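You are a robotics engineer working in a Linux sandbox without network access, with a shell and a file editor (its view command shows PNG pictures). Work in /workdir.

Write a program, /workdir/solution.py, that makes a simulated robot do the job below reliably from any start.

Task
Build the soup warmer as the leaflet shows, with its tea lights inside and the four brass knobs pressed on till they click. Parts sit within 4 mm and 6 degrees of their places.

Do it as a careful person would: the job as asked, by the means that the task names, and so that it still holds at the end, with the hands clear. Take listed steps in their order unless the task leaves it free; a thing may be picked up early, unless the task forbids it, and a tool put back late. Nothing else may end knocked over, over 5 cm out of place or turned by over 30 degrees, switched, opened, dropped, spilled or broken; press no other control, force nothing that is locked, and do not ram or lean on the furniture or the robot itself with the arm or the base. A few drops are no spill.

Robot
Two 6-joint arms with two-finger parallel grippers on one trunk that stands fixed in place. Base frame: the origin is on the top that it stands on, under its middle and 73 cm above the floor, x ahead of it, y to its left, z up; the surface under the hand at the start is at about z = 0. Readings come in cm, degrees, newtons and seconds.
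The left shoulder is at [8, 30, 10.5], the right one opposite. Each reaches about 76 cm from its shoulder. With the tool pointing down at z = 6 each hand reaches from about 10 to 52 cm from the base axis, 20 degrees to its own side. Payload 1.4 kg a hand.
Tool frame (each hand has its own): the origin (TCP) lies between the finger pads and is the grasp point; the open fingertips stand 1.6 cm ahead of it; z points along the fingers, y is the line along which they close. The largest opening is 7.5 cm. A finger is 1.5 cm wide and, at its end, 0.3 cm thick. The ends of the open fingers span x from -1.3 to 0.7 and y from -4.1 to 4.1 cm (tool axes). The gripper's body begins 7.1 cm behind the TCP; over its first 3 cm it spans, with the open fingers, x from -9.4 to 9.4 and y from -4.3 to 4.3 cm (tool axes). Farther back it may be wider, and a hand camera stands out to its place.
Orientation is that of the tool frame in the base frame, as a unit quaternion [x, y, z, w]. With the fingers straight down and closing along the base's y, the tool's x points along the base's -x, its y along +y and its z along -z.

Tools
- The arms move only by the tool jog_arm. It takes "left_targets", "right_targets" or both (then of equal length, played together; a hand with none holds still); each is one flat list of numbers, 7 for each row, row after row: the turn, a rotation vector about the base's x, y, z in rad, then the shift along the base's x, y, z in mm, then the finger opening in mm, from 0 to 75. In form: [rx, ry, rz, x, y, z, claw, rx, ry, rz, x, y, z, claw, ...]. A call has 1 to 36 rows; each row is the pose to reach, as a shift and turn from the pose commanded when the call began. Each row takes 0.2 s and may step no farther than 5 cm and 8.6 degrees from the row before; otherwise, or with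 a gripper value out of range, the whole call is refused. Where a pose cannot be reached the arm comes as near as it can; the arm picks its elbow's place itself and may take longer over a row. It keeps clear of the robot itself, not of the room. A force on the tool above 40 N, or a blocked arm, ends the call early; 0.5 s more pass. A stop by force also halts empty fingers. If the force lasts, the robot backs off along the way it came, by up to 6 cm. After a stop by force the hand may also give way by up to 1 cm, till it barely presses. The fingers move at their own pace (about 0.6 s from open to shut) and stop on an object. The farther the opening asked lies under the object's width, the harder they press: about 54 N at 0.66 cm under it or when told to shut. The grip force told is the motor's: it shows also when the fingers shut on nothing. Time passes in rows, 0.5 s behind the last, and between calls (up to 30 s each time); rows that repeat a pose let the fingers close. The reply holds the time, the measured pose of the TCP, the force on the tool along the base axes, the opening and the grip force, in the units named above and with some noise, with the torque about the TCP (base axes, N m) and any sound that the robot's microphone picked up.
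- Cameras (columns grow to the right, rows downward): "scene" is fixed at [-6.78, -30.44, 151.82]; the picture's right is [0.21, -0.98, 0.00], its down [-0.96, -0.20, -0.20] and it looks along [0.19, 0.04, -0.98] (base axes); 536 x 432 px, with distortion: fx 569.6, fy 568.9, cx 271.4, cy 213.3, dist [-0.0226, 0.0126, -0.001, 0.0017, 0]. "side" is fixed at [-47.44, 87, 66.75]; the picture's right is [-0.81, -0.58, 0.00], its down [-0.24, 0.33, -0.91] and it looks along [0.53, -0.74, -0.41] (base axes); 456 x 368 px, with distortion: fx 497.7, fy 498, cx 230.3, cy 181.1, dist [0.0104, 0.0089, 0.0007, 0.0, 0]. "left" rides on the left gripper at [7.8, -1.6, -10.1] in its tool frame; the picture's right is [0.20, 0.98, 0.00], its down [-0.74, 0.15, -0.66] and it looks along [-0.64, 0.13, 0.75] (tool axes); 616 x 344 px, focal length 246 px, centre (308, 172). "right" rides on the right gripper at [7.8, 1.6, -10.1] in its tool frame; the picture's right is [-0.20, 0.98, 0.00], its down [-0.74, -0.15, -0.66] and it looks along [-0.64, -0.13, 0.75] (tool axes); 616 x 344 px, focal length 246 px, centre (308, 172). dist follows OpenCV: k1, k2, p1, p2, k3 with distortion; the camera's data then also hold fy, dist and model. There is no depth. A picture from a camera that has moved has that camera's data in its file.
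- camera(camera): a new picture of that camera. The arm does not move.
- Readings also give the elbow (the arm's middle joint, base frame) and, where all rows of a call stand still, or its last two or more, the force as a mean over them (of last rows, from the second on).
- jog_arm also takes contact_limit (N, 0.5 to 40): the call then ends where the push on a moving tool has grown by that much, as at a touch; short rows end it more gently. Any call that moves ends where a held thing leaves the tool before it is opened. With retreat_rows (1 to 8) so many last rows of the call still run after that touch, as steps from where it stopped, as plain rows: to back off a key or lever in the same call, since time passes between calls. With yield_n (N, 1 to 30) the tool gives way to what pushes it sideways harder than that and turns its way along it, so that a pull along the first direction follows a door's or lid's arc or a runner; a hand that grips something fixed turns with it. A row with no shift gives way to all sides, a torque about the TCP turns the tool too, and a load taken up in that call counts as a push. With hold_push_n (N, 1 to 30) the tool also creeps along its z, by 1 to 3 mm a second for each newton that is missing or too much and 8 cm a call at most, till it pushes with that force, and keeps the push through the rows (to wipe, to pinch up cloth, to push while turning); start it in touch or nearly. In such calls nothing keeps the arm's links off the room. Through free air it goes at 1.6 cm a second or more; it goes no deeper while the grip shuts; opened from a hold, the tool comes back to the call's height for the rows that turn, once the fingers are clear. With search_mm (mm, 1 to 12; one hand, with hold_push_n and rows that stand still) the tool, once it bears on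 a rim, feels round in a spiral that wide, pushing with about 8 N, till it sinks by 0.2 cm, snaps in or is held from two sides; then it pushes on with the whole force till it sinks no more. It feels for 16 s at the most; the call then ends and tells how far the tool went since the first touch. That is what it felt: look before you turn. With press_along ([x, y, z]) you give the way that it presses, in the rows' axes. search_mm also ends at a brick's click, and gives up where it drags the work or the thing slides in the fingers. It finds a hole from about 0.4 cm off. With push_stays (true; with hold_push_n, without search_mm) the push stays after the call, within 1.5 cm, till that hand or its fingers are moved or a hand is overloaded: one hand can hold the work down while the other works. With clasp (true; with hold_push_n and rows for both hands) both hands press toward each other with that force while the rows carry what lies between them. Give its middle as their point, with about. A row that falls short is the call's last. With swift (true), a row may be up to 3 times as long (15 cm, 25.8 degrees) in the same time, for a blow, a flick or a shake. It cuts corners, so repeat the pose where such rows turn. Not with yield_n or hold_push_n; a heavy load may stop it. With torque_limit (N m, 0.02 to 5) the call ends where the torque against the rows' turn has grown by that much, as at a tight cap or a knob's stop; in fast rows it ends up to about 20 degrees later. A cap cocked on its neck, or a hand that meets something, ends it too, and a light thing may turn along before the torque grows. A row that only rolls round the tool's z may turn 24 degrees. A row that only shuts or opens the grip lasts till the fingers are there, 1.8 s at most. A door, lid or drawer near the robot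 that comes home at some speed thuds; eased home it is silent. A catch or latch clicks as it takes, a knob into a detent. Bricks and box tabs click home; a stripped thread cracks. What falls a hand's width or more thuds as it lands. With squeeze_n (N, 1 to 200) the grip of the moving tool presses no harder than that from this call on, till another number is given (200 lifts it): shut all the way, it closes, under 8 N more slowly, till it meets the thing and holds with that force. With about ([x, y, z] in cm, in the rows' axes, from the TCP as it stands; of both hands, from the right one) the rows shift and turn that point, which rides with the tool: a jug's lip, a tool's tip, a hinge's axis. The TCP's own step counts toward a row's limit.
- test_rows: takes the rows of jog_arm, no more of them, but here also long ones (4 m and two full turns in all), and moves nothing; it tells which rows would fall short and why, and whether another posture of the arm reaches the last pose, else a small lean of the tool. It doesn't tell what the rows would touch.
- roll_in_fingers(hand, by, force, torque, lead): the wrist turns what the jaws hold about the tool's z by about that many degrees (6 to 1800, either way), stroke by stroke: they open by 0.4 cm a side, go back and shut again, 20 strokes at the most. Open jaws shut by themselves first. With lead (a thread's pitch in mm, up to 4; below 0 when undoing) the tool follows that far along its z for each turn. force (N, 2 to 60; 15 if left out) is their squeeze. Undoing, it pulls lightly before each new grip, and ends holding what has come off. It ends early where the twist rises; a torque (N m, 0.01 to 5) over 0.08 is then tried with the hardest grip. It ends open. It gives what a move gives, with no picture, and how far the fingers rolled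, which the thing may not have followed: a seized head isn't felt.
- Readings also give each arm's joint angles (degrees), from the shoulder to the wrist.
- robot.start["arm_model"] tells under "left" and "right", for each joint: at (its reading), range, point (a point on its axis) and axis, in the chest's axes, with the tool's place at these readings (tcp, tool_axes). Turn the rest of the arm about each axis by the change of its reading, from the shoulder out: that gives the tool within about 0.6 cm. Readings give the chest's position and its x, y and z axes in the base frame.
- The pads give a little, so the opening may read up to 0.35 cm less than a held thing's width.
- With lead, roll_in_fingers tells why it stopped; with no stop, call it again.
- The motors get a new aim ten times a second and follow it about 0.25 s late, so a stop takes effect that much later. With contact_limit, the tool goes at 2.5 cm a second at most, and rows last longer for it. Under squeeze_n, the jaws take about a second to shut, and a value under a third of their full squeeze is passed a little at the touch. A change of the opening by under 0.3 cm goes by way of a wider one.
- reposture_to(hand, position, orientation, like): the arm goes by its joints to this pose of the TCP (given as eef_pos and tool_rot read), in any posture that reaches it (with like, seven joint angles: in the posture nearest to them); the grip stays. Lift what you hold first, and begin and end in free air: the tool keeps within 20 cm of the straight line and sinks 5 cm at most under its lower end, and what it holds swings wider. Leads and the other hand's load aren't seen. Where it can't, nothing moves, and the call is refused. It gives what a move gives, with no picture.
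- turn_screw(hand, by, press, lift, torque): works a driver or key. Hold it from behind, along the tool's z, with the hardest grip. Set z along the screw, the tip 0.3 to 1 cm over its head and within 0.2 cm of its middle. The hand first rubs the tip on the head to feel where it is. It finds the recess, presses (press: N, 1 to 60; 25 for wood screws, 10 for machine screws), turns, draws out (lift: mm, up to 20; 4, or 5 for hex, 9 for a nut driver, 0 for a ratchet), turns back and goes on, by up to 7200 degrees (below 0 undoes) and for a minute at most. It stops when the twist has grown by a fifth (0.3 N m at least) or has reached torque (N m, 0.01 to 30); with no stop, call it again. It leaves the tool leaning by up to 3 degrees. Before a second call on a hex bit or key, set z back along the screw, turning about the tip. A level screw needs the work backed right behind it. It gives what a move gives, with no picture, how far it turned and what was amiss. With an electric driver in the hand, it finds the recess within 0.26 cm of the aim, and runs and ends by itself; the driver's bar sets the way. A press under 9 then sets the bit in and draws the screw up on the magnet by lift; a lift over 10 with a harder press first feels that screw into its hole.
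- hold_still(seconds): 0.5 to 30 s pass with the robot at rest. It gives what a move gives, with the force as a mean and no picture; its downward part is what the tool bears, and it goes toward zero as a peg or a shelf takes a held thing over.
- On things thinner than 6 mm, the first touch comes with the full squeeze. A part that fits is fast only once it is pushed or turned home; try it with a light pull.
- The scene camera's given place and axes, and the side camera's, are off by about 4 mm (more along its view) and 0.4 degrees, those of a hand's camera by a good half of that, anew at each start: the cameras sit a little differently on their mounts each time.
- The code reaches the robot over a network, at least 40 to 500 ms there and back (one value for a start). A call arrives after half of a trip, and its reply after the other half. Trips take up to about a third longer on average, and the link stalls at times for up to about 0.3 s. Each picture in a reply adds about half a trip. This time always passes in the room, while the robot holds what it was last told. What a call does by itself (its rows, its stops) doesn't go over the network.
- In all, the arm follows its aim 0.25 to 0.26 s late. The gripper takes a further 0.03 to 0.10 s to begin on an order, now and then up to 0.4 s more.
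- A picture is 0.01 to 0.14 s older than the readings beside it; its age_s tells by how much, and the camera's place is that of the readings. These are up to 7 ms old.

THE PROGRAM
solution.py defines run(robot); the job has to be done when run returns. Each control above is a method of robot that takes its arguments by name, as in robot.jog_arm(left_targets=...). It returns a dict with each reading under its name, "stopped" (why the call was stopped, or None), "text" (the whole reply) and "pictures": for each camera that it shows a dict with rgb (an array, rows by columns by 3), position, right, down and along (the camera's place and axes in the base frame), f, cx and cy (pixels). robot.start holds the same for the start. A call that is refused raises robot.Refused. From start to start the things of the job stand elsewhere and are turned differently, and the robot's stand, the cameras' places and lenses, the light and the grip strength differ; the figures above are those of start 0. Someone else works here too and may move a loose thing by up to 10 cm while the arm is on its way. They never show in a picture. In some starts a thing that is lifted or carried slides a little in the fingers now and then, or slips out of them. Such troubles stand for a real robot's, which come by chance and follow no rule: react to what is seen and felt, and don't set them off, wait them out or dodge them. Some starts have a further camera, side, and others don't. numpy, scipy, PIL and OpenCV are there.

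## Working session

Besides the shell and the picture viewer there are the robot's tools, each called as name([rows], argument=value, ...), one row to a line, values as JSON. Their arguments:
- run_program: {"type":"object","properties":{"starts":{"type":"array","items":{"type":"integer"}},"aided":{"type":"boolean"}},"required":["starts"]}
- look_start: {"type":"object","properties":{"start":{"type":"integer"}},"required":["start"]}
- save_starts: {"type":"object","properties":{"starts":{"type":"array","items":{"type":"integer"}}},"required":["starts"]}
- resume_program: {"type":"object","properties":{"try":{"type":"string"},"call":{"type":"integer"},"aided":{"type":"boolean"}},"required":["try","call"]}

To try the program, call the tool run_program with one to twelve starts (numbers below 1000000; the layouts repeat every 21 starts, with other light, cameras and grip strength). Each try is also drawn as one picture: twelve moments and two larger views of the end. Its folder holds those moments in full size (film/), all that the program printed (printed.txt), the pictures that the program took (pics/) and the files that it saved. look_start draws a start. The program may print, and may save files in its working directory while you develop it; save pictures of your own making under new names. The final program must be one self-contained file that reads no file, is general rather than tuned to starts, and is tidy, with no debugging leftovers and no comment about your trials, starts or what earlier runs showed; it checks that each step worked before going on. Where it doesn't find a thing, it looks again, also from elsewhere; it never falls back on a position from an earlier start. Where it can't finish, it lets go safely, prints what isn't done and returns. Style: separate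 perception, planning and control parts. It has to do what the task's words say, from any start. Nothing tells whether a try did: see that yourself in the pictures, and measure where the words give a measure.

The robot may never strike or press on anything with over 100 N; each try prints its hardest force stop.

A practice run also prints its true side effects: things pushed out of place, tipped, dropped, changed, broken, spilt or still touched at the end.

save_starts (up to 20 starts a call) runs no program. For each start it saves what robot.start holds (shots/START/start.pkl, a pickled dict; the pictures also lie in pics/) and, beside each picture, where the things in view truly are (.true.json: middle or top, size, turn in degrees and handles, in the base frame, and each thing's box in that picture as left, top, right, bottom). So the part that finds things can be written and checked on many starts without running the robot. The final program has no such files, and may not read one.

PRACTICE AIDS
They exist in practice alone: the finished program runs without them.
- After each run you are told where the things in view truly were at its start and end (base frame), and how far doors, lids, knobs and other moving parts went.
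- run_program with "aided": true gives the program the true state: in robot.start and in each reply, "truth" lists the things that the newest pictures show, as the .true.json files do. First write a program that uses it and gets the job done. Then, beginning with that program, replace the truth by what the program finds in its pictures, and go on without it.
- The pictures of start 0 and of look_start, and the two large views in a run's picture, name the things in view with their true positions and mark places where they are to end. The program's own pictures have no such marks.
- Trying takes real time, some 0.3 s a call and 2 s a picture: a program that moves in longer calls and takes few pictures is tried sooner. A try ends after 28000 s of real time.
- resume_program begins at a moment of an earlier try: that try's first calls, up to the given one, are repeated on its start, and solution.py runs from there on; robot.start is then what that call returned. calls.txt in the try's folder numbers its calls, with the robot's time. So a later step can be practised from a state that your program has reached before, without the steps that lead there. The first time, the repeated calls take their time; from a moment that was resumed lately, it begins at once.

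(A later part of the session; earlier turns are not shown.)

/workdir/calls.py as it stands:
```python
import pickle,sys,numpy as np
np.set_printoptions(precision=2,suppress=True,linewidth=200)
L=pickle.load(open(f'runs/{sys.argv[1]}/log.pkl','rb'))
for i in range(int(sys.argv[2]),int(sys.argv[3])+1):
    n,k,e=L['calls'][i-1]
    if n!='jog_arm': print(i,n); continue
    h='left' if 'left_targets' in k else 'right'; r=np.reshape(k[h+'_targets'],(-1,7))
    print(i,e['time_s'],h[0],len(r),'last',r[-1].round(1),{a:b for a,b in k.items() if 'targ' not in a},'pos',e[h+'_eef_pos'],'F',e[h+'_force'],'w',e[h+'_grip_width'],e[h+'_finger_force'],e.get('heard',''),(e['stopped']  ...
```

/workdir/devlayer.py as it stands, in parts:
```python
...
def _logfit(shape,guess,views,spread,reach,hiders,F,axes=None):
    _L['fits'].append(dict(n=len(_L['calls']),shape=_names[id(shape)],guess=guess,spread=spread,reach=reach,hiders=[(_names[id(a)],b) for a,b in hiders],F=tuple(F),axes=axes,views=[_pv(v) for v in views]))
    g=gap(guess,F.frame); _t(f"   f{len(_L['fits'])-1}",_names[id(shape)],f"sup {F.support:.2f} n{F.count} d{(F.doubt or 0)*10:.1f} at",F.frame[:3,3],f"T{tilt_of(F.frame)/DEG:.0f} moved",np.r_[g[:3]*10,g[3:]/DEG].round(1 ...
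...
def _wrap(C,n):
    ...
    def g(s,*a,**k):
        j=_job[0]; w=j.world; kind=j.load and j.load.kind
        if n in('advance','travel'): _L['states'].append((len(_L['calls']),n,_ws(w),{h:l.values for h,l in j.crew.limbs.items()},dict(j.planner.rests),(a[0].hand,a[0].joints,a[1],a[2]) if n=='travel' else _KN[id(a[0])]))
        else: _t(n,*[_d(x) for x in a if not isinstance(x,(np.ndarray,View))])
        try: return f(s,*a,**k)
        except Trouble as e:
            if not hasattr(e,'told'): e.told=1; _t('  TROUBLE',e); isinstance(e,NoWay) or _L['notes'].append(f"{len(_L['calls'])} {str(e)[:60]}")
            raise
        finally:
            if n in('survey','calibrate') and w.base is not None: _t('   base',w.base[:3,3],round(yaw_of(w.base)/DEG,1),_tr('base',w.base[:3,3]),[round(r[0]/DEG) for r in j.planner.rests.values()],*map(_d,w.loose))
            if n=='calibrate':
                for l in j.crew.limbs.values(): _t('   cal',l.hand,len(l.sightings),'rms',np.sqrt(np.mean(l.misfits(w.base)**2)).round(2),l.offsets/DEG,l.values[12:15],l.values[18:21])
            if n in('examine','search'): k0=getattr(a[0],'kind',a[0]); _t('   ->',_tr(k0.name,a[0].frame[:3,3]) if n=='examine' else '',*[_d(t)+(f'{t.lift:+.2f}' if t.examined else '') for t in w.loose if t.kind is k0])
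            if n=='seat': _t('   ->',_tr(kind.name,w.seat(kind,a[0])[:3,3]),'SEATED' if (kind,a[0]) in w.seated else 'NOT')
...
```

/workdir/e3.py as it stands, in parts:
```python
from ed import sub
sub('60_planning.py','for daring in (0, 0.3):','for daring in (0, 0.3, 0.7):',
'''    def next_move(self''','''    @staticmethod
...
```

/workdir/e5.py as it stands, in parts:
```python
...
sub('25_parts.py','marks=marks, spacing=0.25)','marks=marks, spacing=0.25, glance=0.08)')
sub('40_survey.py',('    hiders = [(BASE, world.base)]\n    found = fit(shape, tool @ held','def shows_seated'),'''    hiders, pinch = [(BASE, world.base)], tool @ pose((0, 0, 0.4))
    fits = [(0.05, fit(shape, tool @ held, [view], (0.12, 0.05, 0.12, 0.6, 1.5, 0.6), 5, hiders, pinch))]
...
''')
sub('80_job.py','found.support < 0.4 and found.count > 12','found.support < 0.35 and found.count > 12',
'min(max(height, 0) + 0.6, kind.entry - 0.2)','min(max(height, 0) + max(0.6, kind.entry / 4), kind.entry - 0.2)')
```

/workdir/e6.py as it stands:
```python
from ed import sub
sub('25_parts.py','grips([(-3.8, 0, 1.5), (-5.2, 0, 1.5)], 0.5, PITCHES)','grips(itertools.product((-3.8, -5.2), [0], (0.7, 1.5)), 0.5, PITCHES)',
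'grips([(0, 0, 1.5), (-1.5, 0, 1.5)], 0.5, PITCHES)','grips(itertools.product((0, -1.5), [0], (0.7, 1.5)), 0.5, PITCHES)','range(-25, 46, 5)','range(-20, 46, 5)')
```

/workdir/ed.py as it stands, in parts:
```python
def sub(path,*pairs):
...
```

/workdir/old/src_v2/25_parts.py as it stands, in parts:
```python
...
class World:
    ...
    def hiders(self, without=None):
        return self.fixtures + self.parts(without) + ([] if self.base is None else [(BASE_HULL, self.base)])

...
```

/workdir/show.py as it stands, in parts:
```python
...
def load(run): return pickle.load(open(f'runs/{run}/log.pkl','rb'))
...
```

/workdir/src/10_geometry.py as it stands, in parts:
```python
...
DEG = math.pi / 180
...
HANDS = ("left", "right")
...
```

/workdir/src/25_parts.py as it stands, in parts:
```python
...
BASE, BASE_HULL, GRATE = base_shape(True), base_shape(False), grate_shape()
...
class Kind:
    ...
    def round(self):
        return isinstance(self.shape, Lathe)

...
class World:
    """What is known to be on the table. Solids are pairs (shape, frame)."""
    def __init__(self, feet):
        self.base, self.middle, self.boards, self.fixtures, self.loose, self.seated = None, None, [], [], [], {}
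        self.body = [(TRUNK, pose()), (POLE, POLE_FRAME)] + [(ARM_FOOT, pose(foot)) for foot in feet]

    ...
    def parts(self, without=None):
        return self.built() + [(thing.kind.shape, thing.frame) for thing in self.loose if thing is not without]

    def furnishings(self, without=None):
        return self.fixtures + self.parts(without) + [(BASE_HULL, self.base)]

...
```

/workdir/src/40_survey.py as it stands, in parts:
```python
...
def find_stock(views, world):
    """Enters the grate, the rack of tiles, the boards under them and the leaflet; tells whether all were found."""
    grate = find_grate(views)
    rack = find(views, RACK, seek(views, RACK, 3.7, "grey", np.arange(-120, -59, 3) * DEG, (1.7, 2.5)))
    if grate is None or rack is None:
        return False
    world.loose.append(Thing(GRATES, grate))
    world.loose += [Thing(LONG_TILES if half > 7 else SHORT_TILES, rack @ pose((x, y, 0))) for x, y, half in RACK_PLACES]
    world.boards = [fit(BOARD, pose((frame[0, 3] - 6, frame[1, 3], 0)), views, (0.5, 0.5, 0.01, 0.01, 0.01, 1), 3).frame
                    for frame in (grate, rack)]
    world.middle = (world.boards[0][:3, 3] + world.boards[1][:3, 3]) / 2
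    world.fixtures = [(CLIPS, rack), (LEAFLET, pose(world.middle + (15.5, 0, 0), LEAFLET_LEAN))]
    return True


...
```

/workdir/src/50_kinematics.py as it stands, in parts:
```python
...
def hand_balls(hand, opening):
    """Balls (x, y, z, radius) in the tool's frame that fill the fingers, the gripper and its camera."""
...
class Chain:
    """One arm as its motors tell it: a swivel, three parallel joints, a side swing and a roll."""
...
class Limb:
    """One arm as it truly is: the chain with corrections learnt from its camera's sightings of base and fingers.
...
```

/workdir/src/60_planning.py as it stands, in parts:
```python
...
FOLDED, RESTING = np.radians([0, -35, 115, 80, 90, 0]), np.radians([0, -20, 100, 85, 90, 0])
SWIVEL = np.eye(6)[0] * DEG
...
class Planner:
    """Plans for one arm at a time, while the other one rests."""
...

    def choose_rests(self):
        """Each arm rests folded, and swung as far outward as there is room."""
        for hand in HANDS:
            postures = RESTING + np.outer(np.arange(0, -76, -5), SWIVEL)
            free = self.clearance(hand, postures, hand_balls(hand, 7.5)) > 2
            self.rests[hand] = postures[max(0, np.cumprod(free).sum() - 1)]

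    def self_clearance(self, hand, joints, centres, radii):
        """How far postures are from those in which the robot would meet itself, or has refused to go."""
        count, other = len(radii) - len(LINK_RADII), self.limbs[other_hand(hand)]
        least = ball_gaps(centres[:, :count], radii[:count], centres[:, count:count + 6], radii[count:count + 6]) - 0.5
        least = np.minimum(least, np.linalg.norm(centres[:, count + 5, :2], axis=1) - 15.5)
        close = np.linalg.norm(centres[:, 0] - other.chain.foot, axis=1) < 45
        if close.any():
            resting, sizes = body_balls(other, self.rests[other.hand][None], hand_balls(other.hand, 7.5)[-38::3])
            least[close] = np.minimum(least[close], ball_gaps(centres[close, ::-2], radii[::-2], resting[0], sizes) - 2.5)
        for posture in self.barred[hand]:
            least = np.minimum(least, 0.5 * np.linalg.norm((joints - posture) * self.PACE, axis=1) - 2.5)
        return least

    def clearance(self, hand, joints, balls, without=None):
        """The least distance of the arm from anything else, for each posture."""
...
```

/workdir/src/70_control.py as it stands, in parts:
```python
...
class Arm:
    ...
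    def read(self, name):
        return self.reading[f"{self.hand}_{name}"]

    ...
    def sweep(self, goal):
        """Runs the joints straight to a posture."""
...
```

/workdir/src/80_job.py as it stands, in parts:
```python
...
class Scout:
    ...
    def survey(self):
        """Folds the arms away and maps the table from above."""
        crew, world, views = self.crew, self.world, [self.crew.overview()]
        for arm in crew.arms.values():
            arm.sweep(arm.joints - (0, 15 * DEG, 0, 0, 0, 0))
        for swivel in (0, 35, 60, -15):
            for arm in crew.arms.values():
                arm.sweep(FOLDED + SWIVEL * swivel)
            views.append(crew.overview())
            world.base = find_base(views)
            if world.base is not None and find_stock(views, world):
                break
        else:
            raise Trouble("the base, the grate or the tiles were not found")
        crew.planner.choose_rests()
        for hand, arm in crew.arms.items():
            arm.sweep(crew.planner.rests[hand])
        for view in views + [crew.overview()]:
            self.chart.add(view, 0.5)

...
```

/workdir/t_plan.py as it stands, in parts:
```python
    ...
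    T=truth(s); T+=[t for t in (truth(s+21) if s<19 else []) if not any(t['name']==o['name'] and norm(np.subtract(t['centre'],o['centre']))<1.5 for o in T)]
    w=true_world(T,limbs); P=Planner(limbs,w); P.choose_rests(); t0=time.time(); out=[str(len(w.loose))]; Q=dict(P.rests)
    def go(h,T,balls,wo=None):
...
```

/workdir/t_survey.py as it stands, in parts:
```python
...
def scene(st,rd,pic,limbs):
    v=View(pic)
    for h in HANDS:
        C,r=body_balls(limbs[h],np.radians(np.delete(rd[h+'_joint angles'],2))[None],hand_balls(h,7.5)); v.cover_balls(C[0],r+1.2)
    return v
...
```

```bash
cd /workdir && sed -i 's/shape=_names\[id(shape)\],guess/shape=_names.get(id(shape),"FINGERS"),guess/; s/_t(f"   f{len(_L\[.fits.\])-1}",_names\[id(shape)\]/_t(f"   f{len(_L['"'"'fits'"'"'])-1}",_names.get(id(shape),"FINGERS")/' devlayer.py && grep -c FINGERS devlayer.py; sed -i "s/np.sqrt(np.mean(l.misfits(w.base)\*\*2)).round(2)/np.sqrt(np.mean(np.r_[l.misfits(w.base),0]**2)).round(2)/" devlayer.py; cat runs/019_start18/trace.txt | cut -c1-250; python3 calls.py 019_start18 1 9 | cut -c1-200; ls runs/019_start18/film runs/019_start18/pics; python3 -c "
import pickle;L=pickle.load(open('runs/019_start18/log.pkl','rb'));print(L['calls'][-1][2]['text']);print(L['start']['text'][:900])"
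```

```text
2
[0 0s] survey
[6 8s]    f0 BASE sup 0.81 n936 d1.3 at [30.96 14.07  0.  ] T0 moved [-2.4  1.7  0.  -0.  -0.   0.2]
[6 8s]    f1 BASE sup 0.14 n918 d1.3 at [-2.14  6.8   0.  ] T0 moved [-3.4  1.   0.   0.  -0.   2.3]
[6 8s]    f2 BASE sup 0.07 n685 d2.0 at [37.66 55.97 -0.  ] T0 moved [-1.4 -5.3 -0.  -0.   0.  -0.9]
[6 8s]    f3 GRATE sup 0.28 n827 d1.5 at [40.37 59.26  2.4 ] T0 moved [ 1.7  0.6  0.  -0.  -0.  -2. ]
[6 8s]    f4 GRATE sup 0.18 n1540 d1.3 at [ 30.24 -11.22   2.4 ] T0 moved [-0.6 -2.2  0.   0.  -0.   0.9]
[6 8s]    f5 GRATE sup 0.15 n1470 d1.6 at [63.84 72.12  2.4 ] T0 moved [ 8.4 -2.8  0.   0.  -0.  -2.4]
[6 8s]    f6 RACK sup 0.80 n568 d1.3 at [ 39.99 -10.33   3.7 ] T0 moved [-8.1  0.7  0.   0.  -0.   0.1]
[6 8s]    f7 RACK sup 0.11 n568 d1.4 at [-3.51  5.5   3.7 ] T0 moved [ 3.9  6.   0.  -0.   0.   2.1]
[6 8s]    f8 RACK sup 0.16 n491 d1.6 at [ 29.92 -21.13   3.7 ] T0 moved [ 5.2  3.7  0.  -0.  -0.  -1.3]
[8 24s]    | {} ['the right forearm leant on something, up to 21 N', 'stopped in row 7 (right hand): the arm was blocked (forearm on something outside); the commanded pose is now the measured one'] STOP stopped in row 7 (right hand): the arm was bloc
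[8 24s]   TROUBLE the right arm stopped in row 7 (right hand): the arm was blocked (forearm on something outside); the commanded pose is now the measured one
[8 24s]    base [30.96 14.07  0.  ] 174.2 truth [30.0, 13.7, 4.8] y174.0 T0 [0, 0]
1 camera
2 2.0 l 5 last [ -0.   -0.3  -0.  -15.7   0.1  81.   75. ] {} pos [38.12, 29.58, 20.3] F [2.8, 0.3, -0.3] w 7.47 0.1  
3 3.7 r 5 last [  0.   -0.3   0.  -16.3  -0.1  81.3  75. ] {} pos [38.09, -29.72, 20.61] F [2.4, -0.8, 0.0] w 7.5 0.2  
4 6.0 l 8 last [   0.    -0.1    0.  -180.8    4.2  -20.9   75. ] {} pos [20.07, 30.01, 18.6] F [0.2, -0.7, 2.0] w 7.47 0.1  
5 8.3 r 8 last [  -0.    -0.1    0.  -180.5   -2.8  -24.    75. ] {} pos [20.25, -29.95, 18.46] F [0.9, 0.7, 0.7] w 7.5 0.0  
6 camera
7 21.9 l 7 last [  0.    0.   -0.6 -25.6 -80.5  -3.9  75. ] {} pos [17.21, 22.12, 18.08] F [1.1, 1.7, -0.2] w 7.47 0.1  
8 24.0 r 7 last [ -0.   -0.    0.6 -27.4  79.9  -2.5  75. ] {} pos [17.91, -22.94, 18.25] F [0.4, -0.1, -0.3] w 7.5 0.0  stopped in row 7 (right hand): the arm was blocked
runs/019_start18/film:
00_0s.png
01_0s.png
02_0s.png
03_0s.png
04_6s.png
05_6s.png
06_9s.png
07_9s.png
08_22s.png
09_22s.png
10_24s.png
11_24s.png

runs/019_start18/pics:
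000_left.json
000_left.png
000_right.json
000_right.png
000_scene.json
000_scene.png
000_side.json
000_side.png
001_scene.json
001_scene.png
007_scene.json
007_scene.png
time_s: 24.0
left_eef_pos: [17.21, 22.15, 18.1]
left_tool_rot: [0.299, 0.939, -0.054, 0.161]
left_force: [-0.4, -0.1, -0.6]
left_ft_torque: [-0.01, -0.05, 0.01]
left_grip_width: 7.47
left_finger_force: 0.0
left_joint angles: [34.7, -35.3, 0.0, 115.3, 80.5, 89.6, -0.5]
left_elbow: [-5.06, 37.56, 31.85]
right_eef_pos: [17.91, -22.94, 18.25]
right_tool_rot: [-0.263, 0.949, 0.046, 0.167]
right_force: [0.4, -0.1, -0.3]
right_ft_torque: [-0.01, 0.01, 0.0]
right_grip_width: 7.5
right_finger_force: 0.0
right_joint angles: [30.6, -35.3, 0.0, 114.9, 80.4, 89.8, -0.4]
right_elbow: [-5.29, -36.54, 32.32]
right joints allow a turn about the tool's z of: [130.0, -130.0]
the right forearm leant on something, up to 21 N
chest position: [0.02, -0.0, 10.51]
chest axes: [[1.0, 0.0, 0.0], [0.0, 1.0, 0.0], [0.0, 0.0, 1.0]]
stops so far: 1
stopped in row 7 (right hand): the arm was blocked (forearm on something outside); the commanded pose is now the measured one
time_s: 0.0
left_eef_pos: [39.57, 29.66, 12.42]
left_tool_rot: [0.0, 1.0, -0.002, -0.014]
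left_force: [-0.1, -0.2, 0.4]
left_ft_torque: [0.0, 0.02, -0.02]
left_grip_width: 7.47
left_finger_force: 0.1
left_joint angles: [0.4, 25.8, 0.0, 73.3, 82.5, 89.7, 0.4]
left_elbow: [19.28, 29.94, 34.13]
right_eef_pos: [39.71, -29.65, 12.65]
right_tool_rot: [0.0, 1.0, 0.002, -0.017]
right_force: [0.5, -0.4, 0.4]
right_ft_torque: [0.02, 0.02, 0.0]
right_grip_width: 7.5
right_finger_force: 0.0
right_joint angles: [0.4, 26.6, 0.0, 71.7, 83.6, 89.7, 0.4]
right_elbow: [19.74, -29.9, 33.92]
chest position: [0.02, -0.0, 10.51]
chest axes: [[1.0, 0.0, 0.0], [0.0, 1.0, 0.0], [0.0, 0.0, 1.0]]Traceback (most recent call last):
  File "/workdir/calls.py", line 5, in <module>
    n,k,e=L['calls'][i-1]
          ~~~~~~~~~~^^^^^
IndexError: list index out of range
```

View /workdir/runs/019_start18/film.png

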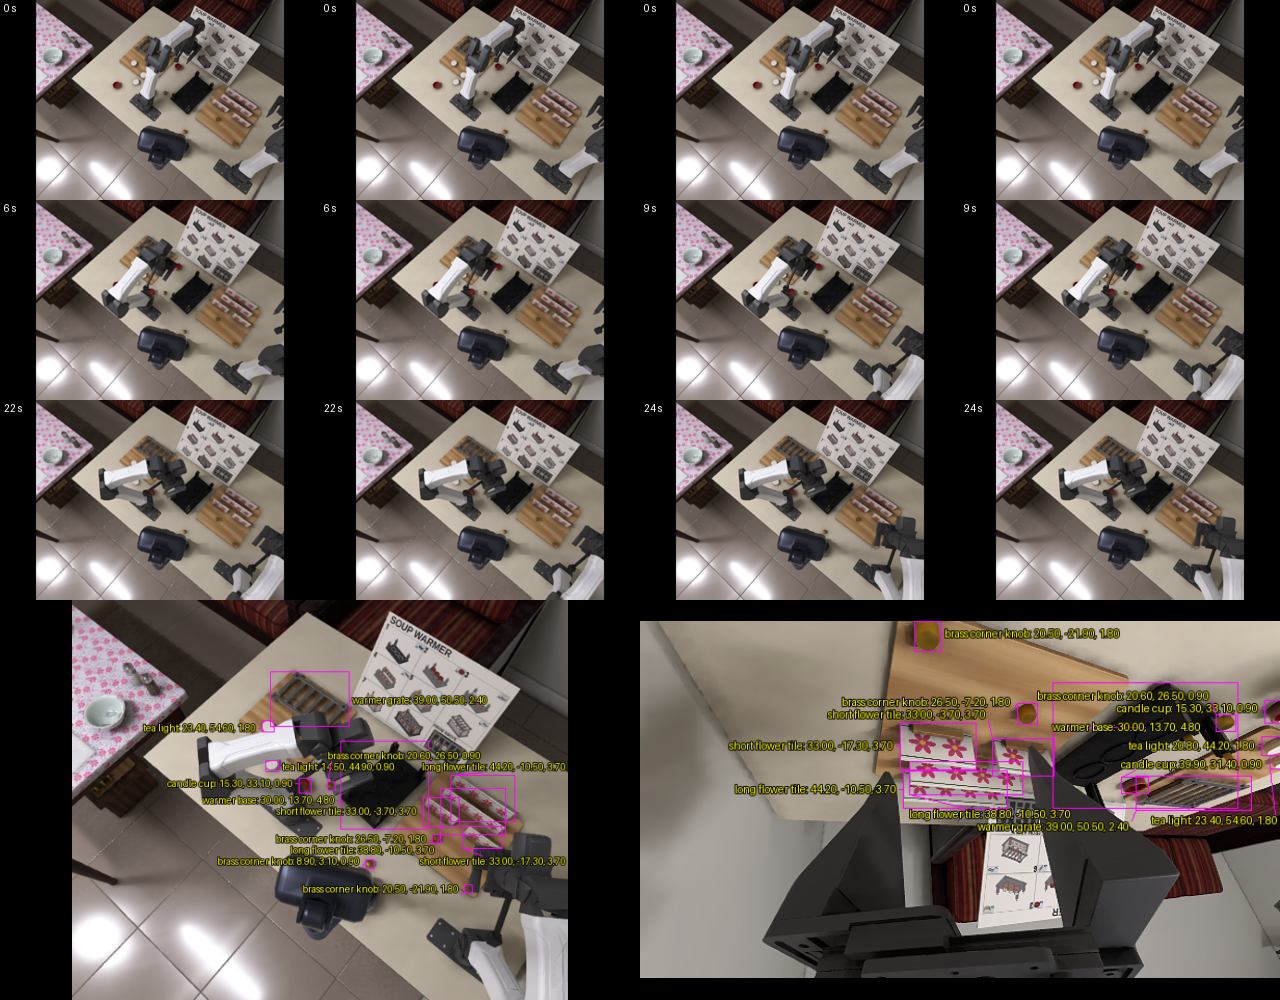

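```bash
cd /workdir && python3 - <<'EOF'
import json,glob,cv2,numpy as np
for s in range(40):
    j=json.load(open(glob.glob(f'shots/{s}/pics/*scene.json')[0])); 
    print(s,np.round(j['position']).astype(int).tolist(),round(j['f'] if 'f' in j else j['fx']),end=' | ')
fs=sorted(glob.glob('runs/016_start5/pics/*.png')); print(fs)
ims=[cv2.resize(cv2.imread(f),(480,360)) for f in fs[:9]]
while len(ims)%3: ims.append(ims[0]*0)
cv2.imwrite('v/a.png',np.vstack([np.hstack(ims[i:i+3]) for i in range(0,len(ims),3)]))
EOF
grep -E " f[0-9]+ " runs/016_start5/trace.txt | awk '$6>0.35' | cut -c1-120
```

```text
0 [-7, -30, 152] 570 | 1 [-19, 44, 144] 570 | 2 [-24, -1, 144] 563 | 3 [-1, 25, 121] 419 | 4 [31, -6, 117] 374 | 5 [-10, -2, 62] 207 | 6 [71, -53, 94] 408 | 7 [37, -28, 120] 417 | 8 [6, 7, 119] 433 | 9 [44, -5, 109] 460 | 10 [-10, 9, 154] 570 | 11 [-13, 14, 111] 450 | 12 [-1, 19, 122] 454 | 13 [55, 4, 113] 526 | 14 [3, 34, 150] 570 | 15 [-22, 17, 144] 570 | 16 [-5, 18, 155] 570 | 17 [23, -55, 142] 561 | 18 [-19, -4, 110] 425 | 19 [-3, 17, 116] 473 | 20 [-15, -15, 152] 570 | 21 [1, -33, 117] 475 | 22 [-1, 33, 114] 489 | 23 [-10, 6, 112] 419 | 24 [-19, 22, 152] 543 | 25 [-7, -13, 115] 513 | 26 [-19, -29, 147] 570 | 27 [-9, 19, 119] 446 | 28 [36, -24, 121] 416 | 29 [-2, -1, 118] 406 | 30 [-2, 2, 106] 570 | 31 [0, 3, 155] 570 | 32 [30, -2, 152] 564 | 33 [-4, 25, 121] 471 | 34 [47, 7, 114] 528 | 35 [-16, 13, 146] 570 | 36 [2, 0, 114] 437 | 37 [-31, 49, 145] 570 | 38 [22, -36, 112] 445 | 39 [-32, 37, 142] 570 | ['runs/016_start5/pics/000_left.png', 'runs/016_start5/pics/000_right.png', 'runs/016_start5/pics/000_scene.png', 'runs/016_start5/pics/000_side.png', 'runs/016_start5/pics/001_scene.png', 'runs/016_start5/pics/007_scene.png', 'runs/016_start5/pics/011_scene.png', 'runs/016_start5/pics/015_scene.png',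 'runs/016_start5/pics/019_scene.png']
[6 8s]    f0 BASE sup 0.85 n926 d1.3 at [ 32.67 -22.16  -0.  ] T0 moved [-0.3 -0.6 -0.  -0.   0.  -0.1]
[6 8s]    f2 BASE sup 0.39 n283 d2.1 at [37.76 45.08  0.  ] T0 moved [20.6  8.8  0.  -0.  -0.  -0.3]
[6 8s]    f3 GRATE sup 0.83 n1512 d1.3 at [39.21 10.11  2.4 ] T0 moved [-0.9  1.1  0.  -0.  -0.   0. ]
[9 27s]    f9 BASE sup 0.86 n1200 d1.1 at [ 32.67 -22.16  -0.  ] T0 moved [-0.3  2.4 -0.  -0.   0.  -0.2]
[9 27s]    f12 GRATE sup 0.83 n2268 d1.1 at [39.22 10.11  2.4 ] T0 moved [-0.8  1.1  0.  -0.  -0.   0. ]
[9 27s]    f13 GRATE sup 0.36 n1702 d1.3 at [39.63 26.15  2.4 ] T0 moved [-2.7 -0.5  0.   0.   0.   3.1]
[12 44s]    f18 BASE sup 0.82 n1412 d1.0 at [ 32.68 -22.16  -0.  ] T0 moved [-0.2 -0.6 -0.  -0.   0.  -0.2]
[12 44s]    f21 GRATE sup 0.84 n2975 d1.0 at [39.23 10.11  2.4 ] T0 moved [-0.7  1.1  0.  -0.  -0.  -0. ]
[12 44s]    f22 GRATE sup 0.39 n2004 d1.1 at [39.59 26.15  2.4 ] T0 moved [-3.1 -0.5  0.   0.   0.   3. ]
[15 64s]    f27 BASE sup 0.82 n1914 d0.9 at [ 32.68 -22.16  -0.  ] T0 moved [-0.2 -0.6 -0.  -0.   0.  -0.2]
[15 64s]    f30 GRATE sup 0.84 n3731 d0.9 at [39.22 10.11  2.4 ] T0 moved [-0.8  1.1  0.  -0.  -0.  -0. ]
[15 64s]    f31 GRATE sup 0.37 n2747 d1.0 at [39.59 26.15  2.4 ] T0 moved [-3.1 -0.5  0.   0.   0.   3. ]
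```

View /workdir/v/a.png

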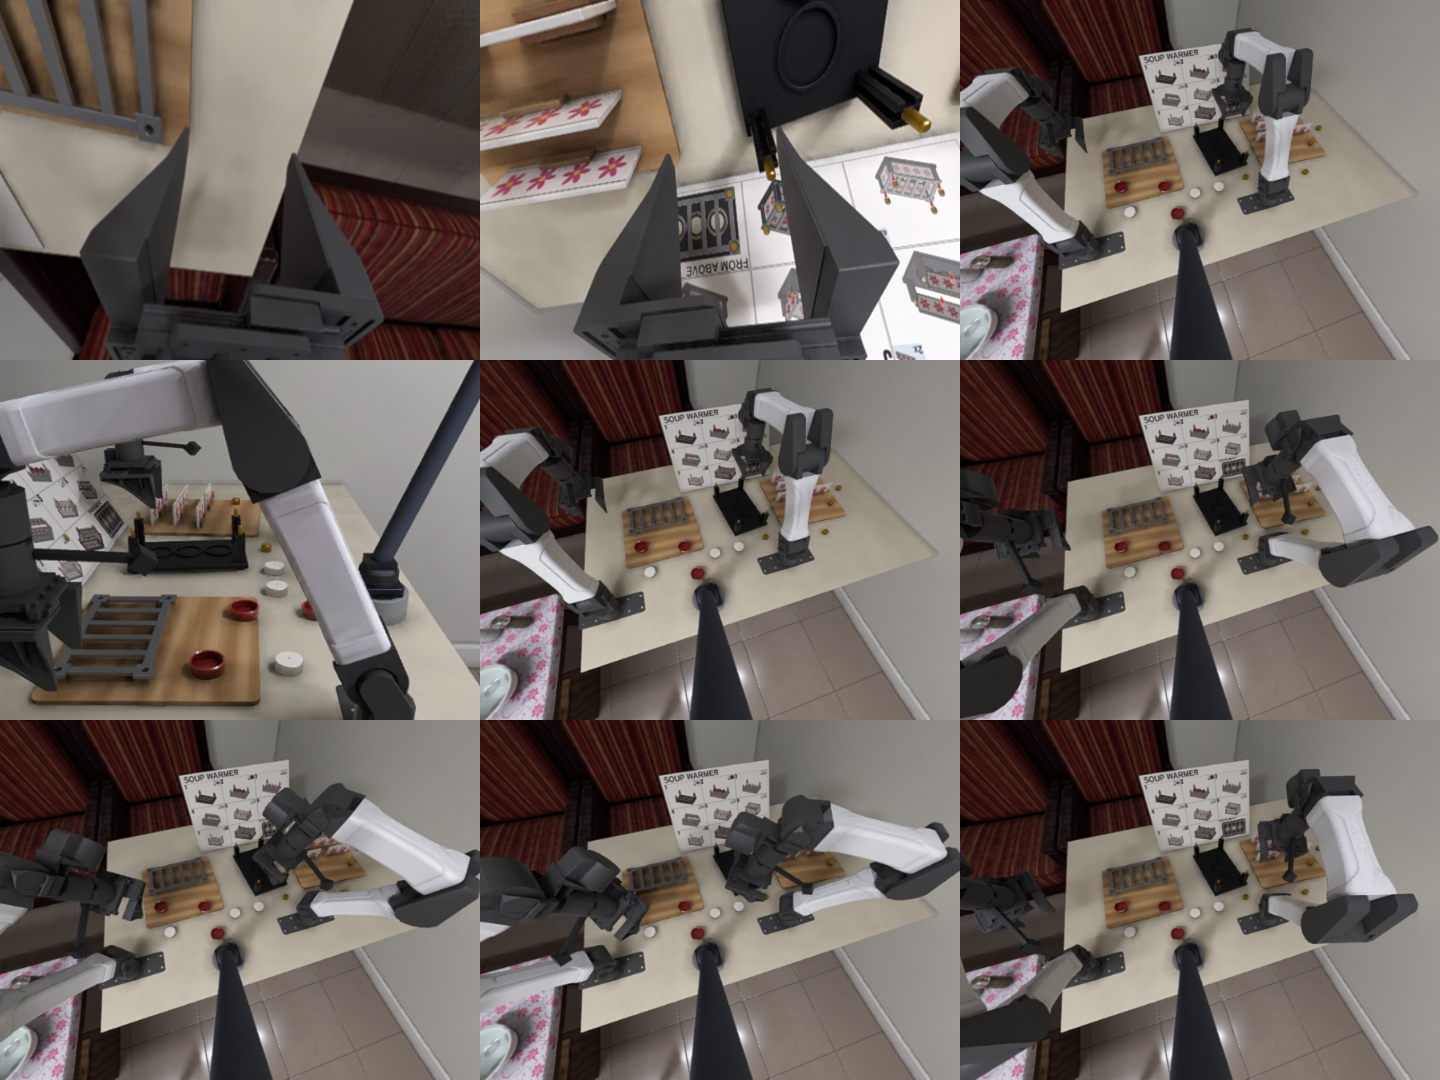

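```bash
cd /workdir && cat > e7.py <<'EOF'
from ed import sub
sub('25_parts.py','''        self.base, self.middle, self.boards, self.fixtures, self.loose, self.seated = None, None, [], [], [], {}
''','''        self.base, self.boards, self.fixtures, self.loose, self.seated = None, [], [], [], {}
        self.middle = np.array([33.0, 21.0, 0.0])   # until the table is seen, the wall is taken to be close by
''','''        return self.fixtures + self.parts(without) + [(BASE_HULL, self.base)]''',
'''        return self.fixtures + self.parts(without) + ([] if self.base is None else [(BASE_HULL, self.base)])''')
sub('40_survey.py','''    if grate is None or rack is None:
        return False
''','''    if grate is None or rack is None:
        for frame, side in ((grate, -1), (rack, 1)):
            world.middle = world.middle if frame is None else np.array([frame[0, 3] - 6, frame[1, 3] + side * 30.5, 0])
        return False
''')
sub('60_planning.py',('    def choose_rests','    def self_clearance'),'''    def swung(self, hand, posture, swivel):
        """The posture swung inward by that many degrees, or as far as there is room."""
        postures = posture + np.outer(np.linspace(0, swivel, 16), SWIVEL)
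        rooms = self.clearance(hand, postures, hand_balls(hand, 7.5))
        return postures[max(0, np.cumprod(rooms > min(2, rooms[0] - 0.2)).sum() - 1)]

''')
sub('80_job.py','''        for swivel in (0, 35, 60, -15):
            for arm in crew.arms.values():
                arm.sweep(FOLDED + SWIVEL * swivel)
''','''        for swivel in (0, 35, -35, -75, 60):
            for hand, arm in crew.arms.items():
                arm.sweep(crew.planner.swung(hand, FOLDED, swivel))
''','''        crew.planner.choose_rests()
        for hand, arm in crew.arms.items():
''','''        for hand, arm in crew.arms.items():
            crew.planner.rests[hand] = crew.planner.swung(hand, RESTING, -75)
''')
EOF
python3 e7.py; ./mk.sh; sed -i 's/P.choose_rests()/P.rests={h:P.swung(h,RESTING,-75) for h in HANDS}/' t_plan.py t_why.py; cat > t_x.py <<'EOF'
exec(open('dev.py').read())
st=pickle.load(open('shots/18/start.pkl','rb')); limbs={h:Limb(h,Chain(st['arm_model'][h],np.array([0,0,10.5]))) for h in HANDS}
w=World([l.chain.foot for l in limbs.values()]); P=Planner(limbs,w)
for y in (21,10,0,-10,-20):
    w.middle[1]=y
    print(y,[(h,P.clearance(h,FOLDED[None],hand_balls(h,7.5)).round(1),[round(P.swung(h,FOLDED,s)[0]/DEG) for s in (35,-35,-75,60)],round(P.swung(h,RESTING,-75)[0]/DEG)) for h in HANDS])
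EOF
python3 t_x.py
```

```text
21 [('left', array([2.7]), [35, -35, -70, 60], -75), ('right', array([2.7]), [26, -14, -15, 24], -10)]
10 [('left', array([2.7]), [35, -35, -70, 60], -75), ('right', array([2.7]), [35, -35, -70, 60], -45)]
0 [('left', array([2.7]), [35, -35, -70, 60], -75), ('right', array([2.7]), [35, -35, -70, 60], -75)]
-10 [('left', array([2.7]), [35, -35, -70, 60], -75), ('right', array([2.7]), [35, -35, -70, 60], -75)]
-20 [('left', array([2.7]), [35, -35, -50, 60], -40), ('right', array([2.7]), [35, -35, -70, 60], -75)]
```

run_program(starts=[18,5], aided=true)

```text
start 18: the program ran to its end; ended at 1014 s after 730 calls; force stops 0; side effects: none; picture: runs/020_start18/film.png
truly, at the start (base frame, cm): warmer base middle [30.0, 13.7, 4.8], turned 174.0 degrees; candle cup middle [39.9, 31.4, 0.9], turned 16.0 degrees; tea light middle [23.4, 54.6, 1.8], turned -116.0 degrees; candle cup middle [5.5, 52.6, 0.9], turned 84.0 degrees; tea light middle [20.8, 44.2, 1.8], turned -176.0 degrees; candle cup middle [15.3, 33.1, 0.9], turned 154.0 degrees; tea light middle [14.5, 44.9, 0.9], turned 46.0 degrees; long flower tile middle [44.2, -10.5, 3.7], turned -90.0 degrees; long flower tile middle [38.8, -10.5, 3.7], turned -90.0 degrees; short flower tile middle [33.0, -3.7, 3.7], turned -90.0 degrees; short flower tile middle [33.0, -17.3, 3.7], turned -90.0 degrees; warmer grate middle [39.0, 50.5, 2.4], turned -90.0 degrees; brass corner knob middle [8.9, 3.1, 0.9], turned -68.0 degrees; brass corner knob middle [20.6, 26.5, 0.9], turned 126.0 degrees; brass corner knob middle [20.5, -21.9, 1.8], turned 60.0 degrees; brass corner knob middle [26.5, -7.2, 1.8], turned 102.0 degrees
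truly, at the end (base frame, cm): warmer base middle [30.0, 13.7, 4.8], turned 174.0 degrees; candle cup middle [29.9, 13.7, 2.7], turned -21.0 degrees; tea light middle [35.9, 13.2, 3.1], turned 134.0 degrees; candle cup middle [24.1, 14.5, 2.7], turned -28.0 degrees; tea light middle [24.0, 14.6, 3.1], turned 101.0 degrees; candle cup middle [35.9, 13.1, 2.7], turned 133.0 degrees; tea light middle [29.9, 13.7, 3.1], turned -65.0 degrees; long flower tile middle [30.6, 19.2, 4.6], turned -6.0 degrees; long flower tile middle [29.4, 8.3, 4.6], turned -6.0 degrees; short flower tile middle [39.9, 12.8, 4.6], turned -96.0 degrees; short flower tile middle [20.0, 14.7, 4.6], turned -96.0 degrees; warmer grate middle [30.0, 13.8, 8.1], turned 174.0 degrees; brass corner knob middle [19.4, 9.3, 9.4], turned -44.0 degrees; brass corner knob middle [40.5, 18.2, 9.4], turned 45.0 degrees; brass corner knob middle [39.3, 7.2, 9.4], turned 115.0 degrees; brass corner knob middle [20.6, 20.2, 9.4], turned 141.0 degrees
seated 15 calls 730 time 1013.9 cpu 184 |

start 5: the program ran to its end; ended at 1118 s after 749 calls; force stops 1, the hardest at 51 N; side effects: none; picture: runs/020_start5/film.png
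truly, at the start (base frame, cm): warmer base middle [32.6, -21.6, 4.8], turned 6.0 degrees; candle cup middle [25.9, 18.1, 1.8], turned 158.0 degrees; tea light middle [15.6, -6.6, 0.9], turned 92.0 degrees; candle cup middle [21.2, 3.1, 1.8], turned 25.0 degrees; tea light middle [15.6, -15.5, 0.9], turned 159.0 degrees; candle cup middle [9.6, 1.3, 0.9], turned 142.0 degrees; tea light middle [15.0, 16.5, 0.9], turned 45.0 degrees; long flower tile middle [42.8, -50.2, 3.7], turned -93.0 degrees; long flower tile middle [37.4, -49.9, 3.7], turned -93.0 degrees; short flower tile middle [32.0, -42.8, 3.7], turned -93.0 degrees; short flower tile middle [31.2, -56.4, 3.7], turned -93.0 degrees; warmer grate middle [39.0, 10.5, 2.4], turned -90.0 degrees; brass corner knob middle [24.0, -59.2, 1.8], turned -123.0 degrees; brass corner knob middle [31.5, -68.5, 0.9], turned 108.0 degrees; brass corner knob middle [16.8, -26.8, 0.9], turned 98.0 degrees; brass corner knob middle [12.0, -49.5, 0.9], turned -54.0 degrees
truly, at the end (base frame, cm): warmer base middle [33.4, -20.8, 4.8], turned 2.0 degrees; candle cup middle [39.4, -20.7, 2.7], turned 95.0 degrees; tea light middle [27.4, -21.1, 3.1], turned 32.0 degrees; candle cup middle [33.5, -20.8, 2.7], turned -24.0 degrees; tea light middle [33.5, -20.9, 3.1], turned 64.0 degrees; candle cup middle [27.4, -21.1, 2.7], turned 159.0 degrees; tea light middle [39.3, -20.8, 3.1], turned -30.0 degrees; long flower tile middle [33.2, -15.3, 4.6], turned 2.0 degrees; long flower tile middle [33.4, -26.2, 4.6], turned 2.0 degrees; short flower tile middle [43.4, -20.6, 4.6], turned 91.0 degrees; short flower tile middle [23.4, -21.1, 4.6], turned 92.0 degrees; warmer grate middle [33.5, -20.7, 8.1], turned 2.0 degrees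; brass corner knob middle [23.5, -26.5, 9.4], turned -46.0 degrees; brass corner knob middle [43.5, -26.0, 9.4], turned -175.0 degrees; brass corner knob middle [43.2, -15.0, 9.4], turned 84.0 degrees; brass corner knob middle [23.2, -15.6, 9.4], turned 68.0 degrees
seated 15 calls 749 time 1117.7 cpu 214 | 372 the right arm stopped in row 9 (right hand): the force on th
```

```bash
cd /workdir; cat tr.sh; ./tr.sh 020_start5 345 392 190; python3 calls.py 020_start5 362 374 | cut -c1-200
```

```text
#!/bin/bash
# tr.sh run [from to width] : trace without fits and plain replies
grep -v -E '^\[[0-9]+ [0-9]+s\]    (f[0-9]+ |\. over|\| \{\} \[.stops so far[^]]*N.\] |\| \{.squeeze_n)' runs/$1/trace.txt | awk -v a=${2:-0} -v b=${3:-99999} '{n=substr($1,2)+0; if (n>=a && n<=b) { if ($0 ~ /out of reach, appr/) {if (!o) {sub(/.*row [0-9]+: /,"     REACH " n " "); sub(/\).*/,""); print}; o=1} else {o=0; print}}}' | sed -E 's/ [0-9]+s\]/]/; s/tea light/tl/g; s/ +/ /g; s/\[ /[/g' | cut -c1-${4:-150}
[350] . in [8.7 -2.8 62.8 0.5 -1. -1.4] 5.3 6.46
[368] . in [2.2 8.4 54.4 1.7 0.6 1.5] 5.3 5.55
[371] . in [0.7 9.3 40.4 1.6 -0.4 1.2] 3.8 4.12
[372] | {} ['stopped in row 9 (right hand): the force on the tool passed its limit at 51 N (the readings are from after the stop); the commanded pose is now the measured one'] STOP stopped i
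[372] TROUBLE the right arm stopped in row 9 (right hand): the force on the tool passed its limit at 51 N (the readings are from after the stop); the commanded pose is now the measured one
[372] -> truth [33.7, -14.1, 6.7] y4.0 T2 NOT
[372] recover
[373] set_down
[382] examine long tile[37.4 -50.4 3.8]T0r right
[389] -> truth [37.4, -50.3, 3.7] y-94.0 T0 long tile[43.3 -51.4 3.7]T0 long tile[37.4 -50.8 3.8]T0r-0.16
[389] pick right long tile[37.4 -50.8 3.8]T0r c1.8 ->0 [33.6 -27. 4.6]T0 pitch5
362 537.7 r 1 last [ 0.   0.   0.  -1.5  6.8 -0.3  0. ] {} pos [29.9, -14.6, 10.82] F [-0.6, -2.2, 1.5] w 0.45 54.1  
363 camera
364 539.1 r 1 last [-0.  -0.  -0.   2.4 -6.8 -1.3  0. ] {} pos [29.99, -14.74, 10.82] F [0.7, 1.1, 5.3] w 0.45 54.0  
365 540.0 r 1 last [-0.  -0.  -0.   1.5 -5.4 -1.3  0. ] {} pos [30.07, -14.73, 10.83] F [-2.8, -0.2, 4.0] w 0.45 53.9  
366 541.1 r 1 last [ 0.   0.   0.  -1.5  5.4  1.3  0. ] {} pos [30.06, -14.71, 10.83] F [-1.4, 4.8, 4.1] w 0.45 53.7  
367 543.2 r 7 last [ -0.   -0.   -0.    0.6  -5.6 -11.4   0. ] {} pos [30.22, -14.68, 9.82] F [0.7, 2.3, 0.6] w 0.45 54.0  
368 camera
369 545.5 r 5 last [ -0.   -0.   -0.   -2.   -8.  -16.4   0. ] {} pos [30.17, -14.7, 8.54] F [2.0, 4.9, 1.2] w 0.45 54.2  
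370 547.2 r 5 last [-0.   0.  -0.  -1.5 -7.8 -3.6  0. ] {} pos [30.15, -14.75, 8.36] F [1.9, 3.5, -0.1] w 0.45 53.9  
371 camera
372 550.2 r 9 last [ -0.    0.   -0.   -0.6  -8.4 -41.5   0. ] {} pos [30.16, -14.36, 6.94] F [-0.1, -1.5, 0.4] w 0.45 54.1  stopped in row 9 (right hand): the force on the to
373 552.1 r 6 last [-0.  -0.  -0.   0.6 -1.4 70.3  0. ] {} pos [29.99, -15.0, 12.71] F [1.6, -0.3, -2.5] w 0.45 53.7  
374 test_rows
```

```bash
cd /workdir && awk '{n=substr($1,2)+0; if (n>=334 && n<=371) print}' runs/020_start5/trace.txt | grep -v "sup 0.[0-4]" | cut -c1-150 | sed -E 's/ +/ /g' | grep -v LONG_TILE; python3 calls.py 020_start5 338 361 | cut -c1-150; python3 - <<'EOF'
import pickle
L=pickle.load(open('/workdir/runs/020_start5/log.pkl','rb'))
for n in range(335,374):
    e=L['calls'][n-1][2]
    if L['calls'][n-1][0]=='camera':
        T=e['truth']; print(n,[(t['centre'],t['yaw'],t['tilt']) for t in T if t['name']=='warmer base' or t['name'].startswith('long') and t['centre'][2]>4])
EOF
```

```text
[340 517s] f213 BASE sup 0.73 n198 d0.6 at [ 33.39 -21.28 0.07] T0 moved [0.6 0.6 0.7 0. 0.1 0.1]
[340 517s] . in [ 1.2 -3.6 64.3 -0.3 -2.1 -1. ] 5.3 6.78
[342 518s] f218 BASE sup 0.83 n265 d0.5 at [ 33.37 -21.19 0.08] T0 moved [-0.2 0.9 0.8 -0. 0.1 0.2]
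[345 520s] f223 BASE sup 0.82 n265 d0.5 at [ 33.36 -21.2 0.06] T0 moved [-0.1 -0.1 0.6 0. 0.2 -0.1]
[345 520s] . over [ 0.3 -3.3 1.8 -0.5 -0.2 -1.2]
[350 527s] f228 BASE sup 0.78 n170 d0.5 at [ 33.22 -21.02 -0.01] T0 moved [-1.4 1.8 -0.1 0.1 0.3 0.4]
[350 527s] . in [ 8.7 -2.8 62.8 0.5 -1. -1.4] 5.3 6.46
[355 531s] f233 BASE sup 0.76 n261 d0.5 at [ 33.28 -21.05 -0.01] T0 moved [ 0.6 -0.3 -0.1 0.1 0.3 -0. ]
[360 535s] f238 BASE sup 0.78 n263 d0.4 at [ 33.3 -21.3 0.09] T0 moved [ 0.2 -2.5 0.9 0. 0.2 -0.5]
[360 535s] . over [ 0. 8.3 -0.3 1.1 1. 1.5]
[363 538s] f243 BASE sup 0.75 n268 d0.4 at [ 33.26 -21.24 0.05] T0 moved [-0.5 0.6 0.5 -0. 0.2 0.1]
[363 538s] . over [-0.5 8.1 0. 1. 0.7 1.8]
[368 543s] f248 BASE sup 0.76 n187 d0.5 at [ 33.34 -21.42 0.09] T0 moved [ 0.8 -1.9 0.9 -0.1 -0.1 -0.3]
[368 543s] . in [ 2.2 8.4 54.4 1.7 0.6 1.5] 5.3 5.55
[371 547s] f253 BASE sup 0.76 n128 d0.6 at [ 33.48 -21.54 0.09] T0 moved [ 1.4 -1.1 0.9 -0.1 0. 0.2]
[371 547s] . in [ 0.7 9.3 40.4 1.6 -0.4 1.2] 3.8 4.12
338 515.1 r 6 last [ 0.   0.   0.   0.1  4.8 -9.2  0. ] {} pos [30.12, -15.75, 10.52] F [-0.7, 0.8, 0.9] w 0.45 54.2  
339 516.6 r 4 last [ 0.   0.   0.  -1.3  3.8 -2.   0. ] {} pos [30.19, -15.72, 10.47] F [0.1, 0.0, -1.7] w 0.45 54.1  
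340 camera
341 518.1 r 1 last [ 0.   0.   0.  -1.4  3.   4.7  0. ] {} pos [30.06, -15.6, 10.94] F [-1.2, -3.3, -3.6] w 0.45 53.9  
342 camera
343 519.6 r 1 last [ 0.   0.   0.   2.   3.3 -1.4  0. ] {} pos [30.1, -15.65, 10.9] F [-4.0, -2.8, 0.5] w 0.45 53.1  
344 520.5 r 1 last [-0.  -0.  -0.  -2.  -3.3  1.4  0. ] {} pos [30.1, -15.65, 10.93] F [-0.9, -0.2, -2.0] w 0.45 53.3  
345 camera
346 522.0 r 1 last [ 0.   0.   0.   1.7  3.7 -2.3  0. ] {} pos [30.13, -15.63, 10.87] F [-4.6, -1.3, 2.8] w 0.45 53.8  
347 522.9 r 1 last [-0.  -0.  -0.  -1.7 -3.7  2.3  0. ] {} pos [30.07, -15.57, 10.89] F [0.9, 0.6, -0.9] w 0.45 53.8  
348 525.0 r 7 last [  0.    0.    0.    1.9   3.  -11.9   0. ] {} pos [30.57, -15.44, 10.59] F [-2.3, -1.6, 2.3] w 0.45 54.2  
349 526.9 r 6 last [-0.   0.   0.  -3.1  1.7 -8.9  0. ] {} pos [30.76, -15.38, 10.44] F [-0.9, -0.9, 3.6] w 0.45 53.7  
350 camera
351 528.4 r 1 last [-0.   0.   0.  -9.3  1.9  6.1  0. ] {} pos [30.04, -15.36, 10.61] F [6.1, -2.2, -0.9] w 0.45 54.1  
352 529.3 r 1 last [ 0.   0.   0.  -2.1  1.7  4.4  0. ] {} pos [30.04, -15.36, 10.63] F [7.3, 0.7, -3.3] w 0.45 54.1  
353 530.2 r 1 last [ 0.   0.   0.  -2.1  1.7  4.2  0. ] {} pos [29.54, -14.88, 10.99] F [7.4, 1.2, 0.3] w 0.45 54.1  
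354 531.2 r 1 last [-0.  -0.  -0.   1.7 -1.9  0.4  0. ] {} pos [29.59, -14.81, 10.98] F [3.7, -4.2, -4.7] w 0.45 53.9  
355 camera
356 532.6 r 1 last [ 0.   0.  -0.   5.  -3.7 -2.4  0. ] {} pos [29.7, -14.71, 10.89] F [0.1, -1.3, 1.7] w 0.45 53.8  
357 533.5 r 1 last [-0.  -0.  -0.   3.9 -4.7 -1.5  0. ] {} pos [29.98, -14.72, 10.8] F [-0.9, 1.7, 2.9] w 0.45 53.3  
358 534.4 r 1 last [-0.  -0.  -0.   1.1 -4.6 -0.6  0. ] {} pos [29.98, -14.69, 10.83] F [-0.1, 0.8, 3.9] w 0.45 54.6  
359 535.3 r 1 last [ 0.   0.   0.  -1.1  4.6  0.6  0. ] {} pos [30.0, -14.7, 10.8] F [-0.1, 4.4, 1.9] w 0.45 54.1  
360 camera
361 536.8 r 1 last [-0.  -0.  -0.   1.5 -6.8  0.3  0. ] {} pos [29.98, -14.75, 10.81] F [1.2, 3.3, 4.0] w 0.45 54.2  
340 [([33.4, -20.8, 4.8], 1.0, 0), ([33.7, -15.7, 10.3], 0.0, 2)]
342 [([33.4, -20.8, 4.8], 1.0, 0), ([33.5, -15.6, 10.6], 1.0, 1)]
345 [([33.4, -20.8, 4.8], 1.0, 0), ([33.5, -15.7, 10.6], 0.0, 1)]
350 [([33.4, -20.8, 4.8], 1.0, 0), ([34.3, -15.6, 10.3], 0.0, 2)]
355 [([33.4, -20.8, 4.8], 1.0, 0), ([33.1, -14.8, 10.7], 3.0, 0)]
360 [([33.4, -20.8, 4.8], 1.0, 0), ([33.4, -14.5, 10.4], 3.0, 2)]
363 [([33.4, -20.8, 4.8], 1.0, 0), ([33.4, -14.5, 10.5], 3.0, 1)]
368 [([33.4, -20.8, 4.8], 1.0, 0), ([33.7, -14.4, 9.5], 3.0, 2)]
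371 [([33.4, -20.8, 4.8], 1.0, 0), ([33.6, -14.4, 8.1], 3.0, 2)]
```

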